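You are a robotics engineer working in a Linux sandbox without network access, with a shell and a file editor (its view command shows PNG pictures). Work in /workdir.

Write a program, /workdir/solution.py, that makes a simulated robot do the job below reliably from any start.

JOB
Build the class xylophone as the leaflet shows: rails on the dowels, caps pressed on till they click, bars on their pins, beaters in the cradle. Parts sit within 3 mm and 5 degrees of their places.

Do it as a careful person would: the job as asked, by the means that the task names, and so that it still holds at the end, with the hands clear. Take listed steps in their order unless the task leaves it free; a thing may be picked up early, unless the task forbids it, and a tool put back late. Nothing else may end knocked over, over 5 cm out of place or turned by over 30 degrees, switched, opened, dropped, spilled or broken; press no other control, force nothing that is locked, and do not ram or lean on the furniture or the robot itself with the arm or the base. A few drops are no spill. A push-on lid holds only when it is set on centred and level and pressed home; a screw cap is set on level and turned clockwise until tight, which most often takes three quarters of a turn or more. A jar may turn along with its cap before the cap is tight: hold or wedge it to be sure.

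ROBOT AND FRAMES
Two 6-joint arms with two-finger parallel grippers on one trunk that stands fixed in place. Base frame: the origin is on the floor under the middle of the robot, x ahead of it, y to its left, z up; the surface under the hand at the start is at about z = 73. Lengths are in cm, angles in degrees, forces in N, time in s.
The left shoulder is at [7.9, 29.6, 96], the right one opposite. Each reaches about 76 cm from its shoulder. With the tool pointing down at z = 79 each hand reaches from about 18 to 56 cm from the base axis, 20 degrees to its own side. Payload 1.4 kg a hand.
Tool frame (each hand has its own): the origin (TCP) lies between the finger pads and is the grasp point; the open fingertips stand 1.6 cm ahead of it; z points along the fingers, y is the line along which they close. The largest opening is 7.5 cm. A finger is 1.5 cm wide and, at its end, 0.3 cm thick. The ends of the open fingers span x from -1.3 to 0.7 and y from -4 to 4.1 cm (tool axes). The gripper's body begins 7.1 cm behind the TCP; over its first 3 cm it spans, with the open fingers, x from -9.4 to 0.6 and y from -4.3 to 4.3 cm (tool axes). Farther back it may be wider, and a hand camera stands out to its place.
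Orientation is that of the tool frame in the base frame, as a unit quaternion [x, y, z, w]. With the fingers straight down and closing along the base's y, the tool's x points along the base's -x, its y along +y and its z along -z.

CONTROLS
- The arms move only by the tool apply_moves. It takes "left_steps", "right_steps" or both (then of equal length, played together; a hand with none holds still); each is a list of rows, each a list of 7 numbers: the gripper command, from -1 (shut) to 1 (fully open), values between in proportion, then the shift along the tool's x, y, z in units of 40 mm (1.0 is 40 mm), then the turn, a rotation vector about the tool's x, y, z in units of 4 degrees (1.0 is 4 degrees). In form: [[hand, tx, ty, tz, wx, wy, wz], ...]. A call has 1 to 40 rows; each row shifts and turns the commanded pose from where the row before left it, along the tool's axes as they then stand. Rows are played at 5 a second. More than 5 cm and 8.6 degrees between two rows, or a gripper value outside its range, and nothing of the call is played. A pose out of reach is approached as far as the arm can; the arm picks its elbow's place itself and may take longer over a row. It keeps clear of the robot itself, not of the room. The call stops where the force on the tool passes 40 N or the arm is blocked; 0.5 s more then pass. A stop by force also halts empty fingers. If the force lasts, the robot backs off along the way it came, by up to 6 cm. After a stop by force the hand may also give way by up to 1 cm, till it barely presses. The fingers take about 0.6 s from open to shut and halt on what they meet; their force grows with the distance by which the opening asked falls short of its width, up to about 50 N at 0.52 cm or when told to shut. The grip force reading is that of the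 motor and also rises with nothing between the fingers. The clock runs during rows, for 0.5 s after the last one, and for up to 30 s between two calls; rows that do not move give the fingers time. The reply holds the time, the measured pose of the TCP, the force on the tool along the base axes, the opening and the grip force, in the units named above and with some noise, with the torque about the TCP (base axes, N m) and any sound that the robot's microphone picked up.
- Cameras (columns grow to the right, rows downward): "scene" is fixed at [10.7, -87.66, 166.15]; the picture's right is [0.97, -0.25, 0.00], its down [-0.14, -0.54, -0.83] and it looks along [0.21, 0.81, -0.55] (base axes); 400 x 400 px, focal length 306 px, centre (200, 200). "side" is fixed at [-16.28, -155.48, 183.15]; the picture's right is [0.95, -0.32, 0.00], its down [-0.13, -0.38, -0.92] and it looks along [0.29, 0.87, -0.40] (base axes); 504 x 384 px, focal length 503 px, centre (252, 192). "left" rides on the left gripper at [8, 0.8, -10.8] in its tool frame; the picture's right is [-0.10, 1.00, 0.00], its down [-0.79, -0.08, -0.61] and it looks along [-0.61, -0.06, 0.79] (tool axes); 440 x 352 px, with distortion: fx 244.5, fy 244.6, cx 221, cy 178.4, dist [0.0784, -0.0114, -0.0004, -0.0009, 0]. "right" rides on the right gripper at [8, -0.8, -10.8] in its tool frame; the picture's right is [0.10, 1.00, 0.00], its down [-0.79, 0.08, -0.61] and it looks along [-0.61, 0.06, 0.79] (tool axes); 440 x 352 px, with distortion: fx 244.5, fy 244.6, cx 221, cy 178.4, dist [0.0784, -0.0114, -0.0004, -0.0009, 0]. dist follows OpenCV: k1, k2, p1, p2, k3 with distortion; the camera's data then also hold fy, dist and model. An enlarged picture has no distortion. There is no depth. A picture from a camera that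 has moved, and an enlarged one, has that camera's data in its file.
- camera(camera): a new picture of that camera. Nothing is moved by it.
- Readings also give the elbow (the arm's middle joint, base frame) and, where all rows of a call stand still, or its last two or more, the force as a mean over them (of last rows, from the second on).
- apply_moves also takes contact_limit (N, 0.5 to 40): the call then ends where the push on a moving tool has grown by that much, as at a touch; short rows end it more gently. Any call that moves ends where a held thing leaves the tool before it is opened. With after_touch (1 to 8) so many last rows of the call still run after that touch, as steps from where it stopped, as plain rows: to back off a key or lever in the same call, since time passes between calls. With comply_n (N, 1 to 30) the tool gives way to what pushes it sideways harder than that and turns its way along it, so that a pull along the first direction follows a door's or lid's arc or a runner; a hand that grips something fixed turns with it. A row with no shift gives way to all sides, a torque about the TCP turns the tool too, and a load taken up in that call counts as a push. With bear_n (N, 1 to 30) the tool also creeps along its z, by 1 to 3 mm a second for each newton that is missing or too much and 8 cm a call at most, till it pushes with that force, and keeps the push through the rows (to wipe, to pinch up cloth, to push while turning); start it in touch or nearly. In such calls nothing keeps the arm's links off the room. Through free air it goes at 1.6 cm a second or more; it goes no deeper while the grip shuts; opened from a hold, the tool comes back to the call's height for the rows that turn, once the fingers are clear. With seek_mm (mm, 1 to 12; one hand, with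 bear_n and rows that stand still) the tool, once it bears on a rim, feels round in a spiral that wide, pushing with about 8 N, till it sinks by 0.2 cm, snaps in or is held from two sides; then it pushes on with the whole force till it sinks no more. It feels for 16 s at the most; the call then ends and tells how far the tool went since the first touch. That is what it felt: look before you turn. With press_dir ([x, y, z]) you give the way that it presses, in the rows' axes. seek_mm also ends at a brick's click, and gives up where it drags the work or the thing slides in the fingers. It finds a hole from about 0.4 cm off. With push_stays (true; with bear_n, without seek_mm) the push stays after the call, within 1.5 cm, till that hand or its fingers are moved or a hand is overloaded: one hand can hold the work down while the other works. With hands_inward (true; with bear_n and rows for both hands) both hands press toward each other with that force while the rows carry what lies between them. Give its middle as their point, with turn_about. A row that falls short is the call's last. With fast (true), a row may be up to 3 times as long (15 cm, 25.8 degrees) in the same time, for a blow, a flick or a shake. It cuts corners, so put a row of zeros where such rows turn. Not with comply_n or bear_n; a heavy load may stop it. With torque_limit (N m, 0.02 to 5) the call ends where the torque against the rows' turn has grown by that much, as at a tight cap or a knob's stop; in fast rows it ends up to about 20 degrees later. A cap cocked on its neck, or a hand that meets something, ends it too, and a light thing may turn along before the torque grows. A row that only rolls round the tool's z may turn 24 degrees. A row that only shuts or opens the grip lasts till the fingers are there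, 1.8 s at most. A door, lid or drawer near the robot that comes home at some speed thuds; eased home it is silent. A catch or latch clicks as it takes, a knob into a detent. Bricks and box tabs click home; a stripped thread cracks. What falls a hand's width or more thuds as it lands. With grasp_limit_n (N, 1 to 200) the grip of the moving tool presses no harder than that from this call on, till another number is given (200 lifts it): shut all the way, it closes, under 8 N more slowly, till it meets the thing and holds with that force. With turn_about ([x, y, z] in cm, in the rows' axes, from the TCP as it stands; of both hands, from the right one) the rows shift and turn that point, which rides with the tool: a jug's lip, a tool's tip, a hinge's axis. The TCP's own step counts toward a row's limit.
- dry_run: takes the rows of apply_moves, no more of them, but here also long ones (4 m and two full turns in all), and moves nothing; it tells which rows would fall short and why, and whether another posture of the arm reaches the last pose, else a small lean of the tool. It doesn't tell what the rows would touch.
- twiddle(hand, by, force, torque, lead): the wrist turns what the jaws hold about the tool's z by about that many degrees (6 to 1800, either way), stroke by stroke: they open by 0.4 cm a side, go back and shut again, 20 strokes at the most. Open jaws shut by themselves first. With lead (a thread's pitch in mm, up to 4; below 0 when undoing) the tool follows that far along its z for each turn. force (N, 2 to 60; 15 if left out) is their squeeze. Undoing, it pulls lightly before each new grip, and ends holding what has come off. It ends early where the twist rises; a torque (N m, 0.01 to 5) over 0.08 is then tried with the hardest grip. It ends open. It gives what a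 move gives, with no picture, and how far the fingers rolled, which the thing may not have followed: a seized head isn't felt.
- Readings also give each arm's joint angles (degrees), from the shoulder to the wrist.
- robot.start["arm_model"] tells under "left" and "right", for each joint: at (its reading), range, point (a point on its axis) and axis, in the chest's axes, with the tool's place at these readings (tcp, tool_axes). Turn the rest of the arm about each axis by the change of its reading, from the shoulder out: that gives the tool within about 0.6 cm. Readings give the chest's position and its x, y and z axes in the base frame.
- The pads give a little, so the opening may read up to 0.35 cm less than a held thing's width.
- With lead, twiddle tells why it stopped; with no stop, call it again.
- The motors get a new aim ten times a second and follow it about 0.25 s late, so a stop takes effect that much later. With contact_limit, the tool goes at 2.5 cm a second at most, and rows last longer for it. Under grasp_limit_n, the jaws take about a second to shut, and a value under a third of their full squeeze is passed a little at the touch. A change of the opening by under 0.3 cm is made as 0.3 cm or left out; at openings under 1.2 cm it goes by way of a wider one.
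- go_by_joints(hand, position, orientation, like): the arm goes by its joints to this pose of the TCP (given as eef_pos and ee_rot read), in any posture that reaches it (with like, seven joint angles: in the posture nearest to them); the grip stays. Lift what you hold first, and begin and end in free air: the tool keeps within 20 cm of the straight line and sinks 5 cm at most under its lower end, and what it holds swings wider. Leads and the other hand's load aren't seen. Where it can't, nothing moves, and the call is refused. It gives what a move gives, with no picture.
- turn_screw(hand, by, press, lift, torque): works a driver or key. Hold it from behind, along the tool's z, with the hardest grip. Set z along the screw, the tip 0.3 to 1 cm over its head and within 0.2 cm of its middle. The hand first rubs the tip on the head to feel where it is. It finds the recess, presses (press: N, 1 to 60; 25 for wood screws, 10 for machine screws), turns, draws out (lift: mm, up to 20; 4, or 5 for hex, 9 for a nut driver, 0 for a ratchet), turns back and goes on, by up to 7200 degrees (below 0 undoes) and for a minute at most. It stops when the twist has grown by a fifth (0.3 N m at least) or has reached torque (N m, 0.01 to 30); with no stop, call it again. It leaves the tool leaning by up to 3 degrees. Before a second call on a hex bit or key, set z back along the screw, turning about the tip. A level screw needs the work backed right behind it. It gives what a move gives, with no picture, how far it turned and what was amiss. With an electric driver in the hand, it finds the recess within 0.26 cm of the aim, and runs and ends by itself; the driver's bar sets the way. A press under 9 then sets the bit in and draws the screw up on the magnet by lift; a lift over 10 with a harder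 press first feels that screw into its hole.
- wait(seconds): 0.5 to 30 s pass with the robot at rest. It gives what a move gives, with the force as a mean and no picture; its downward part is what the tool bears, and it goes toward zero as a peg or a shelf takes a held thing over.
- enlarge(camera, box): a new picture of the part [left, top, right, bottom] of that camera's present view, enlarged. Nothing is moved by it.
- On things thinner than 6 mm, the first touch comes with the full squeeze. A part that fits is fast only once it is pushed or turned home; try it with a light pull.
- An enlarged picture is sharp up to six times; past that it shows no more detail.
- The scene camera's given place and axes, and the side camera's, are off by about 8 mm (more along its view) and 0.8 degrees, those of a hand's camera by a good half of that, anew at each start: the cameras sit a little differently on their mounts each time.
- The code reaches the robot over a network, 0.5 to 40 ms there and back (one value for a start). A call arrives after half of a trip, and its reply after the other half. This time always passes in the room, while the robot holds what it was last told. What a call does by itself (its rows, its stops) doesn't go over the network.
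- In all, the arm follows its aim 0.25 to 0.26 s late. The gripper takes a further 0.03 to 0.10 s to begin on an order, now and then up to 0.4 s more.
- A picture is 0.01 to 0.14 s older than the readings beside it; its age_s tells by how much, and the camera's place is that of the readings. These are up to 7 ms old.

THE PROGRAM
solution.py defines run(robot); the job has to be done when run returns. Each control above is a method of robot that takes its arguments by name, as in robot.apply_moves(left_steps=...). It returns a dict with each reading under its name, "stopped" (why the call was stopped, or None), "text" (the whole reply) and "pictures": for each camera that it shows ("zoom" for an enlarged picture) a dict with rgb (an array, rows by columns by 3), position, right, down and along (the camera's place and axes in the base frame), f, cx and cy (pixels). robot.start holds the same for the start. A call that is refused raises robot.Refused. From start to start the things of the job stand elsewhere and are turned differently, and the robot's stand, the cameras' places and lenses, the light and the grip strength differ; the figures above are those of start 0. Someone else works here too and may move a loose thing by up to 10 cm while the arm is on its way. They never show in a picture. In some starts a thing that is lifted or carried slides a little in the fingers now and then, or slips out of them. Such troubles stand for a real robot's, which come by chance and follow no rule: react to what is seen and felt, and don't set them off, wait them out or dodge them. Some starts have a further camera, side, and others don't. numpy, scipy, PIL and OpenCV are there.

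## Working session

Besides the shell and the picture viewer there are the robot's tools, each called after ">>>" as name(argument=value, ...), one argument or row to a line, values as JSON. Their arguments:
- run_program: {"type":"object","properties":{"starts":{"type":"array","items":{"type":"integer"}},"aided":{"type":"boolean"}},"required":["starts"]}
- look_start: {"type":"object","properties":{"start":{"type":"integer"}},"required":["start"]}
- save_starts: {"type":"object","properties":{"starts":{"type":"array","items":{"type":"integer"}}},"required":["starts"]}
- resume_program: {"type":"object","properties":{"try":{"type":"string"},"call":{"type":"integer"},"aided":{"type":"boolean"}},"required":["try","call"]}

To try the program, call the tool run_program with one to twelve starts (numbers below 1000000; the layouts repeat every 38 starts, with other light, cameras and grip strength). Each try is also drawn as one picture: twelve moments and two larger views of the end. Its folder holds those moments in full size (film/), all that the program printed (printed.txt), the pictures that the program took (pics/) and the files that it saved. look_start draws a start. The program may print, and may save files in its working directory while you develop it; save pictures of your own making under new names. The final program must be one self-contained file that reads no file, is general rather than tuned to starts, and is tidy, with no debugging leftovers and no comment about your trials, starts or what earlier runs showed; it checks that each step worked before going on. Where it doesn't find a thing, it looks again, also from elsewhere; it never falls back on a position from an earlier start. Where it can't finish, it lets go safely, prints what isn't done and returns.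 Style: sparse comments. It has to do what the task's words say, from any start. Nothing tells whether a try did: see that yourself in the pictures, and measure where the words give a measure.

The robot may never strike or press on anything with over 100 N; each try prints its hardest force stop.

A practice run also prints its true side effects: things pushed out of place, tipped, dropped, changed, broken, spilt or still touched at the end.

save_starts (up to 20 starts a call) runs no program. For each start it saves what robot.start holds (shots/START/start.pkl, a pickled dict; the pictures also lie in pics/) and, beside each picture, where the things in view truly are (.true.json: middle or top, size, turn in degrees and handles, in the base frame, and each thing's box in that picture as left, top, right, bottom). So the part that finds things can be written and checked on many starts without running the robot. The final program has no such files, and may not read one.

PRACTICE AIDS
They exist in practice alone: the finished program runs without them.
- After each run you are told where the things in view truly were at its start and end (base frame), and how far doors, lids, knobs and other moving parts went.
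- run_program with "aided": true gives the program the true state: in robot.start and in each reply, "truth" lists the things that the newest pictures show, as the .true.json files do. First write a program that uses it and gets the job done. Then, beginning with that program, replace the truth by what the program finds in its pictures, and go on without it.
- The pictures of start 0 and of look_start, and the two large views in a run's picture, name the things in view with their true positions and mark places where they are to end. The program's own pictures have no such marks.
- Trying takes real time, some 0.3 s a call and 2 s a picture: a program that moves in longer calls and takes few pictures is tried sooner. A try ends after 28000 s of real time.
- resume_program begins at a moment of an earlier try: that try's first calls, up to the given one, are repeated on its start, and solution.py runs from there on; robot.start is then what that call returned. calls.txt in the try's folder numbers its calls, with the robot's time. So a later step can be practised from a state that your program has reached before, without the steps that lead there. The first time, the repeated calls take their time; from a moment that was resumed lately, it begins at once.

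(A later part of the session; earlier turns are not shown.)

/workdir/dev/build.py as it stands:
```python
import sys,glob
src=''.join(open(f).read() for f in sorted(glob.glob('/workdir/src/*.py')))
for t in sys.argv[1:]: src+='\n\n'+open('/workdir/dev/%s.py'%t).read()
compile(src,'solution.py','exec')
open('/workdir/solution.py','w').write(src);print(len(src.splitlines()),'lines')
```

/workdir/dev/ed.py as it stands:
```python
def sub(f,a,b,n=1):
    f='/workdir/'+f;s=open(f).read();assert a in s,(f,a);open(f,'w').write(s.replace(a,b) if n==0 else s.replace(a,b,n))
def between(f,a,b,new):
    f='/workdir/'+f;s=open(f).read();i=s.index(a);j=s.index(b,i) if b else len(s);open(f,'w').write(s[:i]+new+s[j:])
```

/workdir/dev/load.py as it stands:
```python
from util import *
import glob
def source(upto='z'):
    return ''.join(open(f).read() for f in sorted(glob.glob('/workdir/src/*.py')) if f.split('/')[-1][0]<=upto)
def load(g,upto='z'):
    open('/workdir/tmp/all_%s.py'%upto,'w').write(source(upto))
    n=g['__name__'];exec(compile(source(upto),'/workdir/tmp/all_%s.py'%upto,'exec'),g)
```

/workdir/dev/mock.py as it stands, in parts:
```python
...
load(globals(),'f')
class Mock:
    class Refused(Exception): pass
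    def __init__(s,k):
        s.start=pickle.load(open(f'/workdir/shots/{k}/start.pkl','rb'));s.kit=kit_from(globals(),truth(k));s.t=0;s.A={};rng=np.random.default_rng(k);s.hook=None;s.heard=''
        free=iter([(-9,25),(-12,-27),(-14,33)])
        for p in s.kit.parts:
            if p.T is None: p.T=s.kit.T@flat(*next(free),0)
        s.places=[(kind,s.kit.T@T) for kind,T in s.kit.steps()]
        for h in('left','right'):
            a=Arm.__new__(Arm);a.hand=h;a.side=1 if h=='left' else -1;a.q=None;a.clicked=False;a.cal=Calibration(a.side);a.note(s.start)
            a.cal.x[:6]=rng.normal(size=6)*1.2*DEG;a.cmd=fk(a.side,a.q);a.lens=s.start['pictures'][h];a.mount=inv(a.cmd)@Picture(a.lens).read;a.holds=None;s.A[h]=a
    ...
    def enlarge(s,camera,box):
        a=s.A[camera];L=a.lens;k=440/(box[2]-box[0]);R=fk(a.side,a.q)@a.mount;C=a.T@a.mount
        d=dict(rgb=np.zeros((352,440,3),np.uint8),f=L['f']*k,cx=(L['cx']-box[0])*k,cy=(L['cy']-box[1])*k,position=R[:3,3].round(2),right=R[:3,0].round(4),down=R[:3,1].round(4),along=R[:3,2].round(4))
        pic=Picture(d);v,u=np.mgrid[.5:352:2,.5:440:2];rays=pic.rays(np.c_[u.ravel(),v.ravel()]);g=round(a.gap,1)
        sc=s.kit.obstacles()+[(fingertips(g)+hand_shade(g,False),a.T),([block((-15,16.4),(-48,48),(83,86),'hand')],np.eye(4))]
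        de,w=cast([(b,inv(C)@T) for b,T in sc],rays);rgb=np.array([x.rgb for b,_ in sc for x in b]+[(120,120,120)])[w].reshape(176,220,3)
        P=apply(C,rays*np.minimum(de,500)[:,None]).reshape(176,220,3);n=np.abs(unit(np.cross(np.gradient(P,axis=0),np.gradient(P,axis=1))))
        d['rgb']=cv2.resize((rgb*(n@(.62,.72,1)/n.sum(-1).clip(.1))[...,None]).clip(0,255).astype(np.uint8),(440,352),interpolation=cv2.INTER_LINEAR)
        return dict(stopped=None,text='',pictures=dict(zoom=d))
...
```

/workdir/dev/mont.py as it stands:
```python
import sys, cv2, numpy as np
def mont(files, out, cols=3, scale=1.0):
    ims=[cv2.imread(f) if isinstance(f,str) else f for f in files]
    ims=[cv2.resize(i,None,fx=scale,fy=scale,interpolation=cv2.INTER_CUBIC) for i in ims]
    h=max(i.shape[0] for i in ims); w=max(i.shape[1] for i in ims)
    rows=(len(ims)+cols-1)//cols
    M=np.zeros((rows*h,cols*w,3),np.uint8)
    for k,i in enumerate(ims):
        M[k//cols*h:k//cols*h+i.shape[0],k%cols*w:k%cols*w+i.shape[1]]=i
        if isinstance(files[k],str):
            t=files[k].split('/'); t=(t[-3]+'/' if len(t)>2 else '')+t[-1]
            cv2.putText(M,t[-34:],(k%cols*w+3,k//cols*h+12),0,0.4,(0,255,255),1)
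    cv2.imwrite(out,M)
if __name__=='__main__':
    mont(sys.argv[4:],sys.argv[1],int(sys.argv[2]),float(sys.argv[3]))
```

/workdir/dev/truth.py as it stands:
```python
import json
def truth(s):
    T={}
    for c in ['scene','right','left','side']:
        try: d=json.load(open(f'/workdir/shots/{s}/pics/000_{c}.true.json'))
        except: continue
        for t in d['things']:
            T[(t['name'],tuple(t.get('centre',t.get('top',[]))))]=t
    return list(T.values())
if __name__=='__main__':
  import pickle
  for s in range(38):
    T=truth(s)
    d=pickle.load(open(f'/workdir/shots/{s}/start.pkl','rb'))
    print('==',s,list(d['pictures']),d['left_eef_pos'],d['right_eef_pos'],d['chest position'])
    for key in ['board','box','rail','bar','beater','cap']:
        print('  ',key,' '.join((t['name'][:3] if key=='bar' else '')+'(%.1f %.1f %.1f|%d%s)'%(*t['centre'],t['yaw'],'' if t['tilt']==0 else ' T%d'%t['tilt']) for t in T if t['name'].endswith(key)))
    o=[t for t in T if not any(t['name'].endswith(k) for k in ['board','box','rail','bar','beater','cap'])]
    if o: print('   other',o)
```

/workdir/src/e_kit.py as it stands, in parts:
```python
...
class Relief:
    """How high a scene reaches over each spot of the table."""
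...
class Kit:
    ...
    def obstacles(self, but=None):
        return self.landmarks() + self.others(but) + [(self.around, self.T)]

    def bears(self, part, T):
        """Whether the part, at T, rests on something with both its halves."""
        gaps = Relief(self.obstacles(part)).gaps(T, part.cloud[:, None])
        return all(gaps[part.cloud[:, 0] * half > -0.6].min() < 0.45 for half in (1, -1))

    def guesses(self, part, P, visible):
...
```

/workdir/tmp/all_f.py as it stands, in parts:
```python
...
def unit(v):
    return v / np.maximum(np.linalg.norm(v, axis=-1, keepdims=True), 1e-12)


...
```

```bash
cd /workdir; awk -F'[][ ]' '$2>=791' tmp/mock10/log.txt | grep -v "step z" | head -90 | cut -c1-200; ls tmp/mock10 | grep -E "v08(1|2|3)"
```

```text
[791 668]   reg l OK 0.83/199 [-0.06 -0.06 -0.02] [ 0.01  0.01 -0.12] sd [0.02 0.03 0.03]
[791 668]   see lying beater 1.00/206 [ 0.02 -0.07 -0.08] [-0.15 -0.   -0.02] box [-5.96 -0.07  2.57] tilt 0.1
[791 668] PICK beater right at [ 38.65 -39.62  76.13] pitch 10 yaw -1 cost 2.2 open 1.5 to [ 27.5  -23.5   75.07]
[793 676]   fingers 2.60 -> 2.60
[798 679]   reg r OK 0.80/45 [ 0.01  0.12 -0.  ] [ 0.07 -0.    0.11] sd [0.04 0.03 0.04]
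[798 679]   see lying beater 0.69/55 [-0.11 -0.26  0.  ] [-0.   -0.01  1.65] box [  0.04 -40.38   1.94] tilt 0.0
[806 684]   reg r OK 0.67/42 [-0.02 -0.08 -0.01] [ 0.02 -0.   -0.12] sd [0.05 0.02 0.04]
[806 684]   see lying beater 0.88/55 [-0.03  0.06  0.01] [ 0.   -0.   -0.17] box [  0.01 -40.32   1.95] tilt 0.0
[807 685]   fingers 0.00 -> 1.02
[808 686] SET beater [-11.   -24.     0.87]
[813 693]   reg r OK 0.98/43 [-0.03  0.07  0.03] [ 0.05 -0.06  0.04] sd [0.03 0.03 0.04]
[813 693]   see held beater 0.89/20 [-0.02 -0.02 -0.03] [-0.22 -0.13 -0.05] box [-11.05 -23.96   5.37] tilt 2.2
[818 698]   fingers 1.50 -> 1.50
[819 700] PICK beater right at [ 27.5  -23.5   75.07] pitch 5 yaw 120 cost 0.1 open 1.5 to [29.32  0.5  76.85]
[821 709]   fingers 2.60 -> 2.60
[825 710]   reg r OK 0.92/88 [-0.07  0.05 -0.01] [ 0.02 -0.01  0.14] sd [0.04 0.05 0.03]
[825 710]   see lying beater 0.48/65 [-0.01 -0.26 -0.  ] [ 0.   -0.   -0.12] box [-11.01 -24.26   0.87] tilt 1.9
[825 710] LOSE beater
[825 710] TROUBLE the beater isn't where it was
[826 711]   fingers 3.10 -> 3.10
[827 713] LOOK [-11. -24.   0.] 19 0.72
[829 720]   fingers 7.50 -> 7.50
[832 720]   reg r OK 0.76/154 [-0.02 -0.07  0.05] [-0.05  0.05 -0.27] sd [0.04 0.04 0.04]
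[832 720]    missing ['beater']
[832 720] LOOK [ -4. -28.   0.] 19 0.72
[836 722]   reg r OK 0.73/129 [ 0.03 -0.06  0.01] [-0.09 -0.07 -0.11] sd [0.04 0.04 0.04]
[837 722]   see lying beater 0.54/52 [-0.04 -0.1   0.02] [-0.03  0.    0.91] box [-15.92 -32.98   0.89] tilt 1.9
[837 722]   see lying beater 0.58/52 [-0.02 -0.04  0.03] [-0.02 -0.    0.62] box [-15.56 -35.48   0.9 ] tilt 1.9
[837 722]   see lying beater 0.53/45 [-0.01 -0.01  0.03] [-0.01 -0.01  0.43] box [-14.57 -37.83   0.9 ] tilt 1.9
[837 722]   see lying beater 0.51/52 [0.   0.01 0.03] [-0.01 -0.01  0.42] box [-12.98 -39.86   0.9 ] tilt 1.9
[837 722]   see lying beater 0.46/53 [ 0.27 -0.11  0.03] [-0.04 -0.06  2.05] box [-10.67 -41.55   0.9 ] tilt 1.9
[837 722]   see lying beater 0.47/49 [0.11 0.02 0.03] [-0.01 -0.03  0.94] box [ -8.44 -42.41   0.91] tilt 1.9
[837 722]   see lying beater 0.48/53 [-0.09  0.07  0.04] [-0.    0.01 -0.21] box [ -6.08 -42.7    0.91] tilt 1.9
[837 722]   see lying beater 0.45/49 [0.04 0.08 0.03] [ 0.   -0.02  0.53] box [ -3.39 -42.35   0.91] tilt 1.9
[837 722]   see lying beater 0.44/55 [-0.06  0.05  0.03] [ 0.    0.   -0.08] box [ -1.11 -41.4    0.91] tilt 1.9
[837 722]   see lying beater 0.60/54 [0.81 1.04 0.04] [ 0.18 -0.18  7.59] box [  1.81 -38.83   0.91] tilt 1.9
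[837 722]   see lying beater 0.62/70 [0.03 0.21 0.04] [ 0.03 -0.01  0.96] box [  2.61 -37.62   0.91] tilt 1.9
[837 722]   see lying beater 0.57/58 [-0.31 -0.76  0.03] [-0.16  0.05 -4.95] box [  3.26 -36.2    0.9 ] tilt 1.9
[837 722]   see lying beater 0.63/57 [-0.05 -0.03  0.03] [-0.02 -0.   -0.49] box [  3.85 -32.91   0.9 ] tilt 1.9
[837 722]   see lying beater 0.64/67 [-0.07  0.12  0.03] [0.01 0.   0.38] box [  3.5  -30.19   0.9 ] tilt 1.9
[837 722]   see lying beater 0.50/56 [ 0.1  -0.21  0.03] [-0.04 -0.04 -1.73] box [  2.68 -28.14   0.9 ] tilt 1.9
[837 722]   see lying beater 0.44/55 [ 0.02 -0.02  0.02] [-0.01 -0.02 -0.56] box [  1.02 -25.89   0.9 ] tilt 1.9
[837 722]   see lying beater 0.48/59 [-0.18  0.12  0.02] [0.01 0.02 0.84] box [ -1.22 -24.18   0.89] tilt 1.9
[837 722]   see lying beater 0.52/56 [-0.03  0.05  0.02] [-0.   -0.   -0.12] box [ -3.46 -23.27   0.89] tilt 1.9
[837 722]   see lying beater 0.78/74 [-4.85 -1.16 -0.58] [-5.8   0.96 28.24] box [-10.84 -24.14   0.29] tilt 7.6
[837 722]   see lying beater 0.75/79 [-2.21 -0.8   0.04] [-0.14  0.42 13.45] box [-10.76 -24.12   0.91] tilt 1.9
[837 722]   see lying beater 0.80/84 [-0.06  0.06  0.04] [0.   0.   0.02] box [-11.   -24.25   0.91] tilt 1.9
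[837 722]   see lying beater 0.80/82 [1.98 1.63 0.06] [  0.37  -0.33 -14.91] box [-11.01 -24.25   0.93] tilt 1.9
[837 722]   see lying beater 0.58/83 [-0.03  0.08  0.03] [ 0.01 -0.   -0.21] box [-14.59 -27.84   0.9 ] tilt 1.9
[837 722]   see lying beater 0.57/55 [-0.09 -0.1   0.02] [-0.03  0.01  0.95] box [-15.63 -30.42   0.9 ] tilt 1.9
[837 722]    missing []
[837 722] LOSE beater
[837 722] LOOK [-10.84 -24.14   0.  ] 19 0.72
[841 724]   reg r OK 0.75/154 [-0.04  0.02  0.04] [0.05 0.06 0.03] sd [0.04 0.04 0.04]
[841 724]    missing ['beater']
[841 724] LOOK [ -4. -28.   0.] 19 0.72
[845 726]   reg r OK 0.74/135 [ 0.04 -0.08  0.01] [-0.07 -0.05 -0.19] sd [0.04 0.04 0.04]
[846 726]   see lying beater 0.56/46 [-0.03  0.01  0.02] [-0.    0.    0.13] box [-15.92 -32.83   0.9 ] tilt 1.9
[846 726]   see lying beater 0.59/52 [-0.08  0.24  0.03] [ 0.04  0.01 -1.21] box [-15.64 -35.17   0.9 ] tilt 1.9
[846 726]   see lying beater 0.52/47 [-0.03  0.03  0.03] [-0.  0. -0.] box [-14.6  -37.76   0.9 ] tilt 1.9
[846 726]   see lying beater 0.51/46 [-0.01  0.01  0.03] [-0.01 -0.    0.2 ] box [-13.01 -39.83   0.9 ] tilt 1.9
[846 726]   see lying beater 0.48/52 [-0.16  0.11  0.03] [ 0.01  0.02 -0.78] box [-11.11 -41.31   0.9 ] tilt 1.9
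[846 726]   see lying beater 0.47/53 [ 0.19 -0.02  0.03] [-0.02 -0.04  1.34] box [ -8.37 -42.42   0.9 ] tilt 1.9
[846 726]   see lying beater 0.50/58 [-0.12  0.04  0.04] [ 0.    0.02 -0.46] box [ -6.13 -42.7    0.91] tilt 1.9
[846 726]   see lying beater 0.48/53 [-0.01  0.04  0.03] [ 0.   -0.01  0.19] box [ -3.45 -42.36   0.9 ] tilt 1.9
[846 726]   see lying beater 0.48/52 [0.02 0.08 0.04] [ 0.01 -0.01  0.43] box [ -1.03 -41.33   0.91] tilt 1.9
[846 726]   see lying beater 0.64/67 [0.79 0.99 0.04] [ 0.17 -0.17  7.35] box [  1.78 -38.85   0.92] tilt 1.9
[846 726]   see lying beater 0.62/57 [0.04 0.18 0.04] [ 0.03 -0.01  0.93] box [  2.61 -37.61   0.91] tilt 1.9
[846 726]   see lying beater 0.61/57 [-0.22 -0.55  0.04] [-0.11  0.03 -3.54] box [  3.34 -35.96   0.91] tilt 1.9
[846 726]   see lying beater 0.66/68 [-0.04  0.13  0.03] [0.02 0.   0.6 ] box [  3.85 -32.71   0.9 ] tilt 1.9
[846 726]   see lying beater 0.64/71 [-0.07  0.14  0.03] [0.02 0.01 0.65] box [  3.49 -30.14   0.9 ] tilt 1.9
[846 726]   see lying beater 0.54/55 [ 0.07 -0.17  0.03] [-0.03 -0.03 -1.33] box [  2.64 -28.07   0.9 ] tilt 1.9
[846 726]   see lying beater 0.48/55 [-0.02  0.02  0.03] [-0.   -0.01 -0.14] box [  0.97 -25.83   0.9 ] tilt 1.9
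[846 726]   see lying beater 0.51/53 [ 0.11 -0.05  0.03] [-0.02 -0.03 -1.02] box [ -0.94 -24.33   0.9 ] tilt 1.9
[846 726]   see lying beater 0.53/52 [-0.17  0.07  0.03] [0.01 0.02 0.77] box [ -3.61 -23.22   0.9 ] tilt 1.9
[846 726]   see lying beater 0.78/77 [-4.91 -1.18 -0.36] [-4.6   1.   28.59] box [-10.91 -24.13   0.51] tilt 6.4
[846 726]   see lying beater 0.73/84 [-2.19 -0.82  0.04] [-0.14  0.42 13.37] box [-10.75 -24.11   0.91] tilt 1.9
[846 726]   see lying beater 0.78/88 [-0.04  0.04  0.04] [ 0.01  0.   -0.04] box [-10.99 -24.24   0.91] tilt 1.9
[846 726]   see lying beater 0.80/96 [2.   1.61 0.06] [  0.37  -0.33 -14.96] box [-11.   -24.24   0.93] tilt 1.9
[846 726]   see lying beater 0.58/84 [0.01 0.11 0.03] [ 0.02 -0.01 -0.53] box [-14.56 -27.78   0.9 ] tilt 1.9
[846 726]   see lying beater 0.58/55 [-0.06 -0.08  0.02] [-0.02  0.    0.65] box [-15.62 -30.36   0.9 ] tilt 1.9
[846 726]    missing []
[846 726] PICK beater right at [ 27.59 -23.63  74.71] pitch 5 yaw 119 cost 0.2 open 1.5 to [29.32  0.5  76.85]
[847 727]   fingers 2.60 -> 2.60
[852 734]   reg r OK 0.93/83 [-0.05  0.05 -0.01] [ 0.02 -0.03  0.15] sd [0.04 0.05 0.03]
[852 734]   see lying beater 0.53/55 [ 0.08 -0.13  0.01] [-0.02  0.05  0.5 ] box [-10.83 -24.27   0.52] tilt 6.4
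[852 734] LOSE beater
[852 734] TROUBLE the beater isn't where it was
[853 735]   fingers 3.10 -> 3.10
[854 737] LOOK [-10.91 -24.13   0.  ] 19 0.72
v0813_held_beater.jpg
v0825_lying_beater.jpg
v0837_lying_beater.jpg
```

```bash
cd /workdir; grep -h "beater" runs/02[345]*/log.txt | grep -E "see|PICK" | awk '{print $3,$4,$5,$6}' | grep see | awk '{split($4,a,"/"); print $2, a[1]}' | sort | uniq -c | awk '{printf "%s %s x%s; ", $2,$3,$1}'; echo; python3 dev/fake.py | cut -c1-220
```

```text
held 0.67 x1; held 0.83 x1; held 0.88 x1; held 0.92 x3; held 0.93 x1; held 0.94 x2; held 0.97 x1; held 0.98 x1; held 0.99 x5; held 1.00 x8; lying 0.00 x64; lying 0.12 x3; lying 0.13 x1; lying 0.15 x6; lying 0.16 x4; lying 0.17 x7; lying 0.18 x13; lying 0.19 x8; lying 0.20 x10; lying 0.21 x6; lying 0.22 x6; lying 0.23 x7; lying 0.24 x8; lying 0.25 x8; lying 0.26 x7; lying 0.27 x9; lying 0.28 x7; lying 0.29 x7; lying 0.30 x5; lying 0.31 x3; lying 0.32 x2; lying 0.33 x3; lying 0.34 x6; lying 0.35 x4; lying 0.36 x2; lying 0.37 x2; lying 0.38 x1; lying 0.39 x7; lying 0.40 x2; lying 0.41 x4; lying 0.42 x2; lying 0.43 x5; lying 0.44 x5; lying 0.46 x1; lying 0.48 x3; lying 0.49 x1; lying 0.51 x2; lying 0.56 x1; lying 0.57 x2; lying 0.58 x1; lying 0.75 x3; lying 0.76 x1; lying 0.78 x3; lying 0.82 x1; lying 0.83 x4; lying 0.84 x3; lying 0.85 x3; lying 0.86 x4; lying 0.87 x5; lying 0.88 x5; lying 0.89 x5; lying 0.90 x8; lying 0.91 x7; lying 0.92 x4; lying 0.93 x2; lying 0.94 x1; lying 0.95 x1; lying 0.97 x4; lying 0.98 x4; lying 0.99 x1; 
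0 [43.9 -1. ] 11s rai:r4/3.9 > rai:r10/3.0 > > > >
1 [ 53.9 -11. ] 10s cap:l39/4.3 cap:r29/2.8 cap? red:r35/3.5 ora:l40/4.8 gre:l10/3.8 > blu:l14/3.4 > pin:l19/3.3 >
2 [53.9 -1. ] 13s rai:r35/3.7 cap:l29/2.6 red:r14/3.9 > yel:r40/4.9 gre:l19/6.5 > gre:l29/3.4e-45 tea:r35/3.3 blu:l14/4.4 > pin:l10/3.4 > >
3 [43.9 -6. ] 12s gre:l29/2.6 > >
4 [ 43.9 -11. ] 5s cap? cap? > > >
5 [43.9  4. ] 15s rai:l10/2.7e-47 > yel:r29/2.8 pin:l10/2.6 > >
6 [43.9  4. ] 7s rai:l10/2.7e-47 cap? > yel:r29/2.8 >
7 [53.9 -6. ] 11s rai:r29/2.8 cap:l35/3.1 red:r14/4.5 > ora:l29/2.8 yel:r29/3.1 gre:l19/5.9 > blu:l14/3.7 > pin:l14/3.3 > >
8 [43.9 -1. ] 22s rai:r4/3.9 > cap:r14/2.7 > >
9 [48.9 -6. ] 13s red:r29/3.2 gre:l10/3.2 > blu:l10/2.6 > >
10 [38.9 -1. ] 6s rai:r4/2.7H rai:r5/2.0H cap? cap? pin:l29/2.7 >
11 [48.9 -1. ] 10s red:r10/2.6 > yel:r29/2.7 gre:l29/2.8 blu:l10/3.0 > > >
12 [43.9 -1. ] 7s rai:r4/3.9 > cap? cap? > > >
13 [ 43.9 -11. ] 9s rai:r5/2.6H > > >
14 [53.9 -6. ] 20s rai:r29/2.8 cap:l35/3.1 cap:r40/5.3t0.25 red:r14/4.5 > ora:l29/2.8 yel:r29/3.1 gre:l19/5.9 > blu:l14/3.7 > pin:l14/3.3 > >
15 [48.9 -6. ] 12s red:r29/3.2 gre:l14/3.4 > blu:l10/2.6 > pin:l14/2.7 >
16 [ 53.9 -11. ] 8s cap:l39/4.3 cap? cap? red:r35/3.5 ora:r29/2.6 gre:l25/5.5 > blu:l14/3.4 > pin:l14/3.0 >
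17 [ 48.9 -16. ] 6s cap:r35/3.0 cap? cap? gre:l14/2.8 > blu:l14/2.7 > >
18 [48.9 -6. ] 19s cap:r25/1.8t0.25 red:r29/3.2 gre:l10/3.2 > blu:l14/2.7 > >
19 [ 53.9 -11. ] 18s cap:l39/4.3 cap:r35/4.1 red:r35/3.5 ora:l40/4.8 gre:l25/5.5 > blu:l14/3.4 > pin:l19/3.3 >
20 [43.9 -1. ] 9s rai:r4/3.9 > cap? > > >
21 [ 43.9 -16. ] 9s cap:l14/2.6 cap:r25/2.9t0.15 ora:l29/2.6 >
22 [48.9 -6. ] 10s red:r29/3.2 gre:l10/3.3 > blu:l10/2.6 > >
23 [ 48.9 -11. ] 11s ora:l29/2.5 gre:l10/2.9 > > >
24 [48.9  4. ] 8s rai:l4/3.7 > rai:l10/2.9 > cap? cap? > yel:r10/2.7 > pin:l14/3.2 > >
25 [48.9  4. ] 14s > yel:r10/2.7 > pin:l10/2.8 > >
26 [ 43.9 -16. ] 8s cap:l14/2.4t0.15 cap? ora:l29/2.6 > >
27 [53.9 -6. ] 24s rai:r29/2.8 cap:l35/3.1 cap:r10/2.6 > cap FAIL red:r10/4.4 > ora:l29/2.8 yel:r29/3.1 gre:l19/5.9 > blu:l10/3.6 > pin:l14/3.3 > >
28 [ 43.9 -16. ] 5s cap? cap? > blu:l10/3.2t0.15 >
29 [43.9 -6. ] 11s rai:r14/3.1 > > >
30 [ 53.9 -11. ] 17s cap:l39/4.3 cap:r29/3.6t0.15 cap? red:r35/3.5 ora:r29/2.6 gre:l25/5.5 > blu:l14/3.4 > pin:l19/3.3 >
31 [48.9 -6. ] 13s red:r29/3.2 blu:l10/2.6 > >
32 [ 53.9 -11. ] 15s cap:l39/4.3 red:r35/3.5 ora:l40/4.8 gre:l25/5.5 > blu:l14/3.4 > pin:l19/3.3 >
33 [43.9 -6. ] 7s cap? cap? gre:l29/2.6 > >
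34 [ 53.9 -16. ] 8s cap:r39/5.8e-50 cap? cap? ora:l19/4.4 > blu:l14/3.1 > pin:l19/3.6 >
35 [ 48.9 -11. ] 11s ora:l29/2.5 gre:l10/2.9 > > >
36 [48.9 -6. ] 13s red:r29/3.2 gre:l10/3.3 > blu:l10/2.6 >
37 [53.9  4. ] 16s rai:l35/3.2 red:r14/3.4 > yel:r14/4.0 > gre:l10/4.8 > tea:r35/4.5e-45 blu:l35/3.7 pin:l14/4.1 > >
```

```bash
cd /workdir; grep -E "(SET|PICK|PUT) beater" runs/02[345]*/log.txt | cut -c1-170
```

```text
runs/023_start47/log.txt:[849 914] PICK beater left at [48.12 34.81 76.1 ] pitch 10 yaw -0 cost 0.1 open 2.6 to [42.02 -5.5  76.85]
runs/023_start47/log.txt:[863 931] PUT beater [-5.98  0.    2.65]
runs/023_start47/log.txt:[883 952] PICK beater right at [ 48.12 -45.7   76.1 ] pitch 10 yaw -0 cost 2.2 open 2.6 to [ 34.   -29.5   75.07]
runs/023_start47/log.txt:[900 974] SET beater [-14.   -24.     0.87]
runs/023_start47/log.txt:[911 992] PICK beater right at [ 34.   -29.5   75.07] pitch 10 yaw 90 cost 0.1 open 2.6 to [38.82 -5.5  76.85]
runs/023_start47/log.txt:[926 1011] PUT beater [-9.18  0.    2.65]
runs/024_start44/log.txt:[820 854] PICK beater left at [43.59 43.78 76.09] pitch 10 yaw -0 cost 0.1 open 2.6 to [37.52  3.5  76.85]
runs/024_start44/log.txt:[834 870] PUT beater [-5.98  0.    2.65]
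runs/024_start44/log.txt:[854 889] PICK beater right at [ 43.57 -36.73  76.11] pitch 10 yaw -0 cost 2.2 open 2.6 to [ 32.5  -23.5   75.07]
runs/024_start44/log.txt:[868 908] SET beater [-11.   -27.     0.87]
runs/024_start44/log.txt:[879 925] PICK beater right at [ 32.5  -23.5   75.07] pitch 10 yaw -60 cost 0.1 open 2.6 to [34.32  3.5  76.85]
runs/024_start44/log.txt:[894 944] PUT beater [-9.18  0.    2.65]
runs/024_start76/log.txt:[936 1038] PICK beater left at [44.11 37.7  76.1 ] pitch 10 yaw 0 cost 0.1 open 2.6 to [38.02 -2.5  76.85]
runs/024_start76/log.txt:[951 1055] PUT beater [-5.98  0.    2.65]
runs/024_start76/log.txt:[974 1077] PICK beater right at [ 44.09 -42.76  76.11] pitch 10 yaw 0 cost 2.2 open 2.6 to [ 33.   -26.5   75.07]
runs/024_start76/log.txt:[991 1101] SET beater [-11.   -24.     0.87]
runs/024_start76/log.txt:[1002 1117] PICK beater right at [ 33.   -26.5   75.07] pitch 10 yaw -60 cost 0.1 open 2.6 to [34.82 -2.5  76.85]
runs/024_start76/log.txt:[1018 1138] PUT beater [-9.18  0.    2.65]
```

```bash
cd /workdir/dev; cat > e.py <<'E'
from ed import *
sub('src/e_kit.py','''        """Whether the part, at T, rests on something with both its halves."""
        gaps = Relief(self.obstacles(part)).gaps(T, part.cloud[:, None])
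        return all(gaps[part.cloud[:, 0] * half > -0.6].min() < 0.45 for half in (1, -1))
''','''        """Whether the part, at T, rests on something with both its halves, and isn't sunk in it."""
        gaps = Relief(self.obstacles(part)).gaps(T, part.cloud[:, None])
        halves = [gaps[part.cloud[:, 0] * half > -0.6].min() for half in (1, -1)]
        return max(halves) < 0.45 and np.mean(gaps < -0.3) < 0.08
''')
sub('dev/mock.py',"        s.places=","""        for p in s.kit.parts:
            if p.kind=='beater': p.shape[0].rgb=p.shape[0].rgb*.8
        s.places=""")
E
python3 e.py; cd ..; python3 dev/build.py dbg; (python3 dev/mock.py 2 > tmp/m2.txt 2>&1 & python3 dev/mock.py 10 > tmp/m10.txt 2>&1; wait); for f in tmp/m2.txt tmp/m10.txt; do tail -n 8 $f; done
```

```text
1672 lines
MOCK hand hits left [62.52 14.47 82.07]
Not finished: the beater isn't found. Still to be fitted: beater.
rai@78 [85 rail has moved] rai@132 cap@178 cap@221 cap@261 cap@303 red@345 set ora@418 yel@463 gre@509 tea@553 blu@598 set pur@671 pin@715 lose pink [722 pink bar isn't where it was] set bea@810 bea@853 set lose beater [889 beater isn't where it was] [1041 beater isn't found] | looks 47 real 161
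not in place: ['beater']
Not finished: the beater doesn't get to its place. Still to be fitted: beater.
rai@125 rai@171 cap@220 cap@261 cap@302 cap@345 red@387 ora@431 yel@477 gre@522 tea@566 blu@612 pur@657 pin@701 bea@747 bea@788 set lose beater [822 beater isn't where it was] lose beater [930 beater isn't where it was] lose beater [1040 beater isn't where it was] lose beater [1144 beater isn't where it was] lose beater [1158 beater isn't where it was] lose beater [1264 beater isn't where it was] lose beater [1370 beater isn't where it was] lose beater [1473 beater isn't where it was] lose beater [1573 beater isn't where it was] lose beater [1675 beater isn't where it was] lose beater [1775 beater isn't where it was] [1777 beater doesn't get to its place] | looks 223 real 345
not in place: ['beater']
```

```bash
cd /workdir; ls tmp/mock10 | grep -E "v082"; python3 dev/mont.py tmp/a.png 1 1 tmp/mock10/v0822_lying_beater.jpg runs/024_start44/v08[89]*_lying_beater.jpg
```

```text
v0822_lying_beater.jpg
```

View /workdir/tmp/a.png

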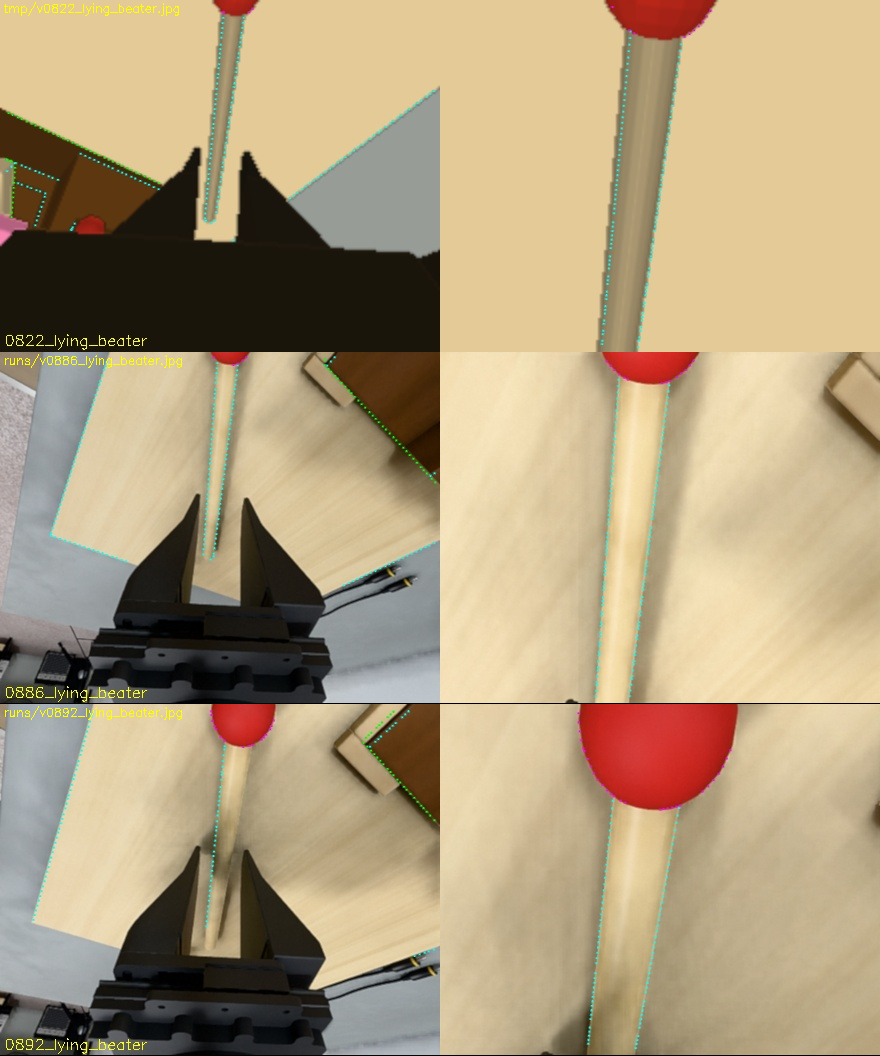

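```bash
cd /workdir/dev; cat > e.py <<'E'
from ed import *
sub('dev/mock.py',"n=np.abs(unit(np.cross(np.gradient(P,axis=0),np.gradient(P,axis=1))))","n=np.abs(unit(np.cross(grad(P,0),grad(P,1))))")
sub('dev/mock.py',"class Mock:","""def grad(P,ax):
    a=np.roll(P,-1,ax)-P;b=np.roll(a,1,ax);return np.where(((a*a).sum(-1)<(b*b).sum(-1))[...,None],a,b)
class Mock:""")
E
python3 e.py; cd ..; (python3 dev/mock.py 2 > tmp/m2.txt 2>&1 & python3 dev/mock.py 10 > tmp/m10.txt 2>&1; wait); for f in tmp/m2.txt tmp/m10.txt; do tail -n 8 $f; done
```

```text
MOCK hand hits right [54.02 -7.17 82.34]
MOCK hand hits left [62.55 14.48 82.07]
rai@62 rai@107 cap@152 cap@193 cap@235 cap@277 red@319 set ora@391 yel@436 gre@482 tea@527 blu@573 set pur@644 pin@688 set bea@762 bea@805 set | looks 6 real 111
not in place: []
MOCK hand hits right [44.92 -2.83 82.02]
rai@94 rai@140 cap@190 cap@233 cap@276 cap@316 red@358 ora@403 yel@448 gre@493 tea@538 blu@583 pur@629 pin@674 bea@719 bea@759 set | looks 15 real 73
not in place: []
```

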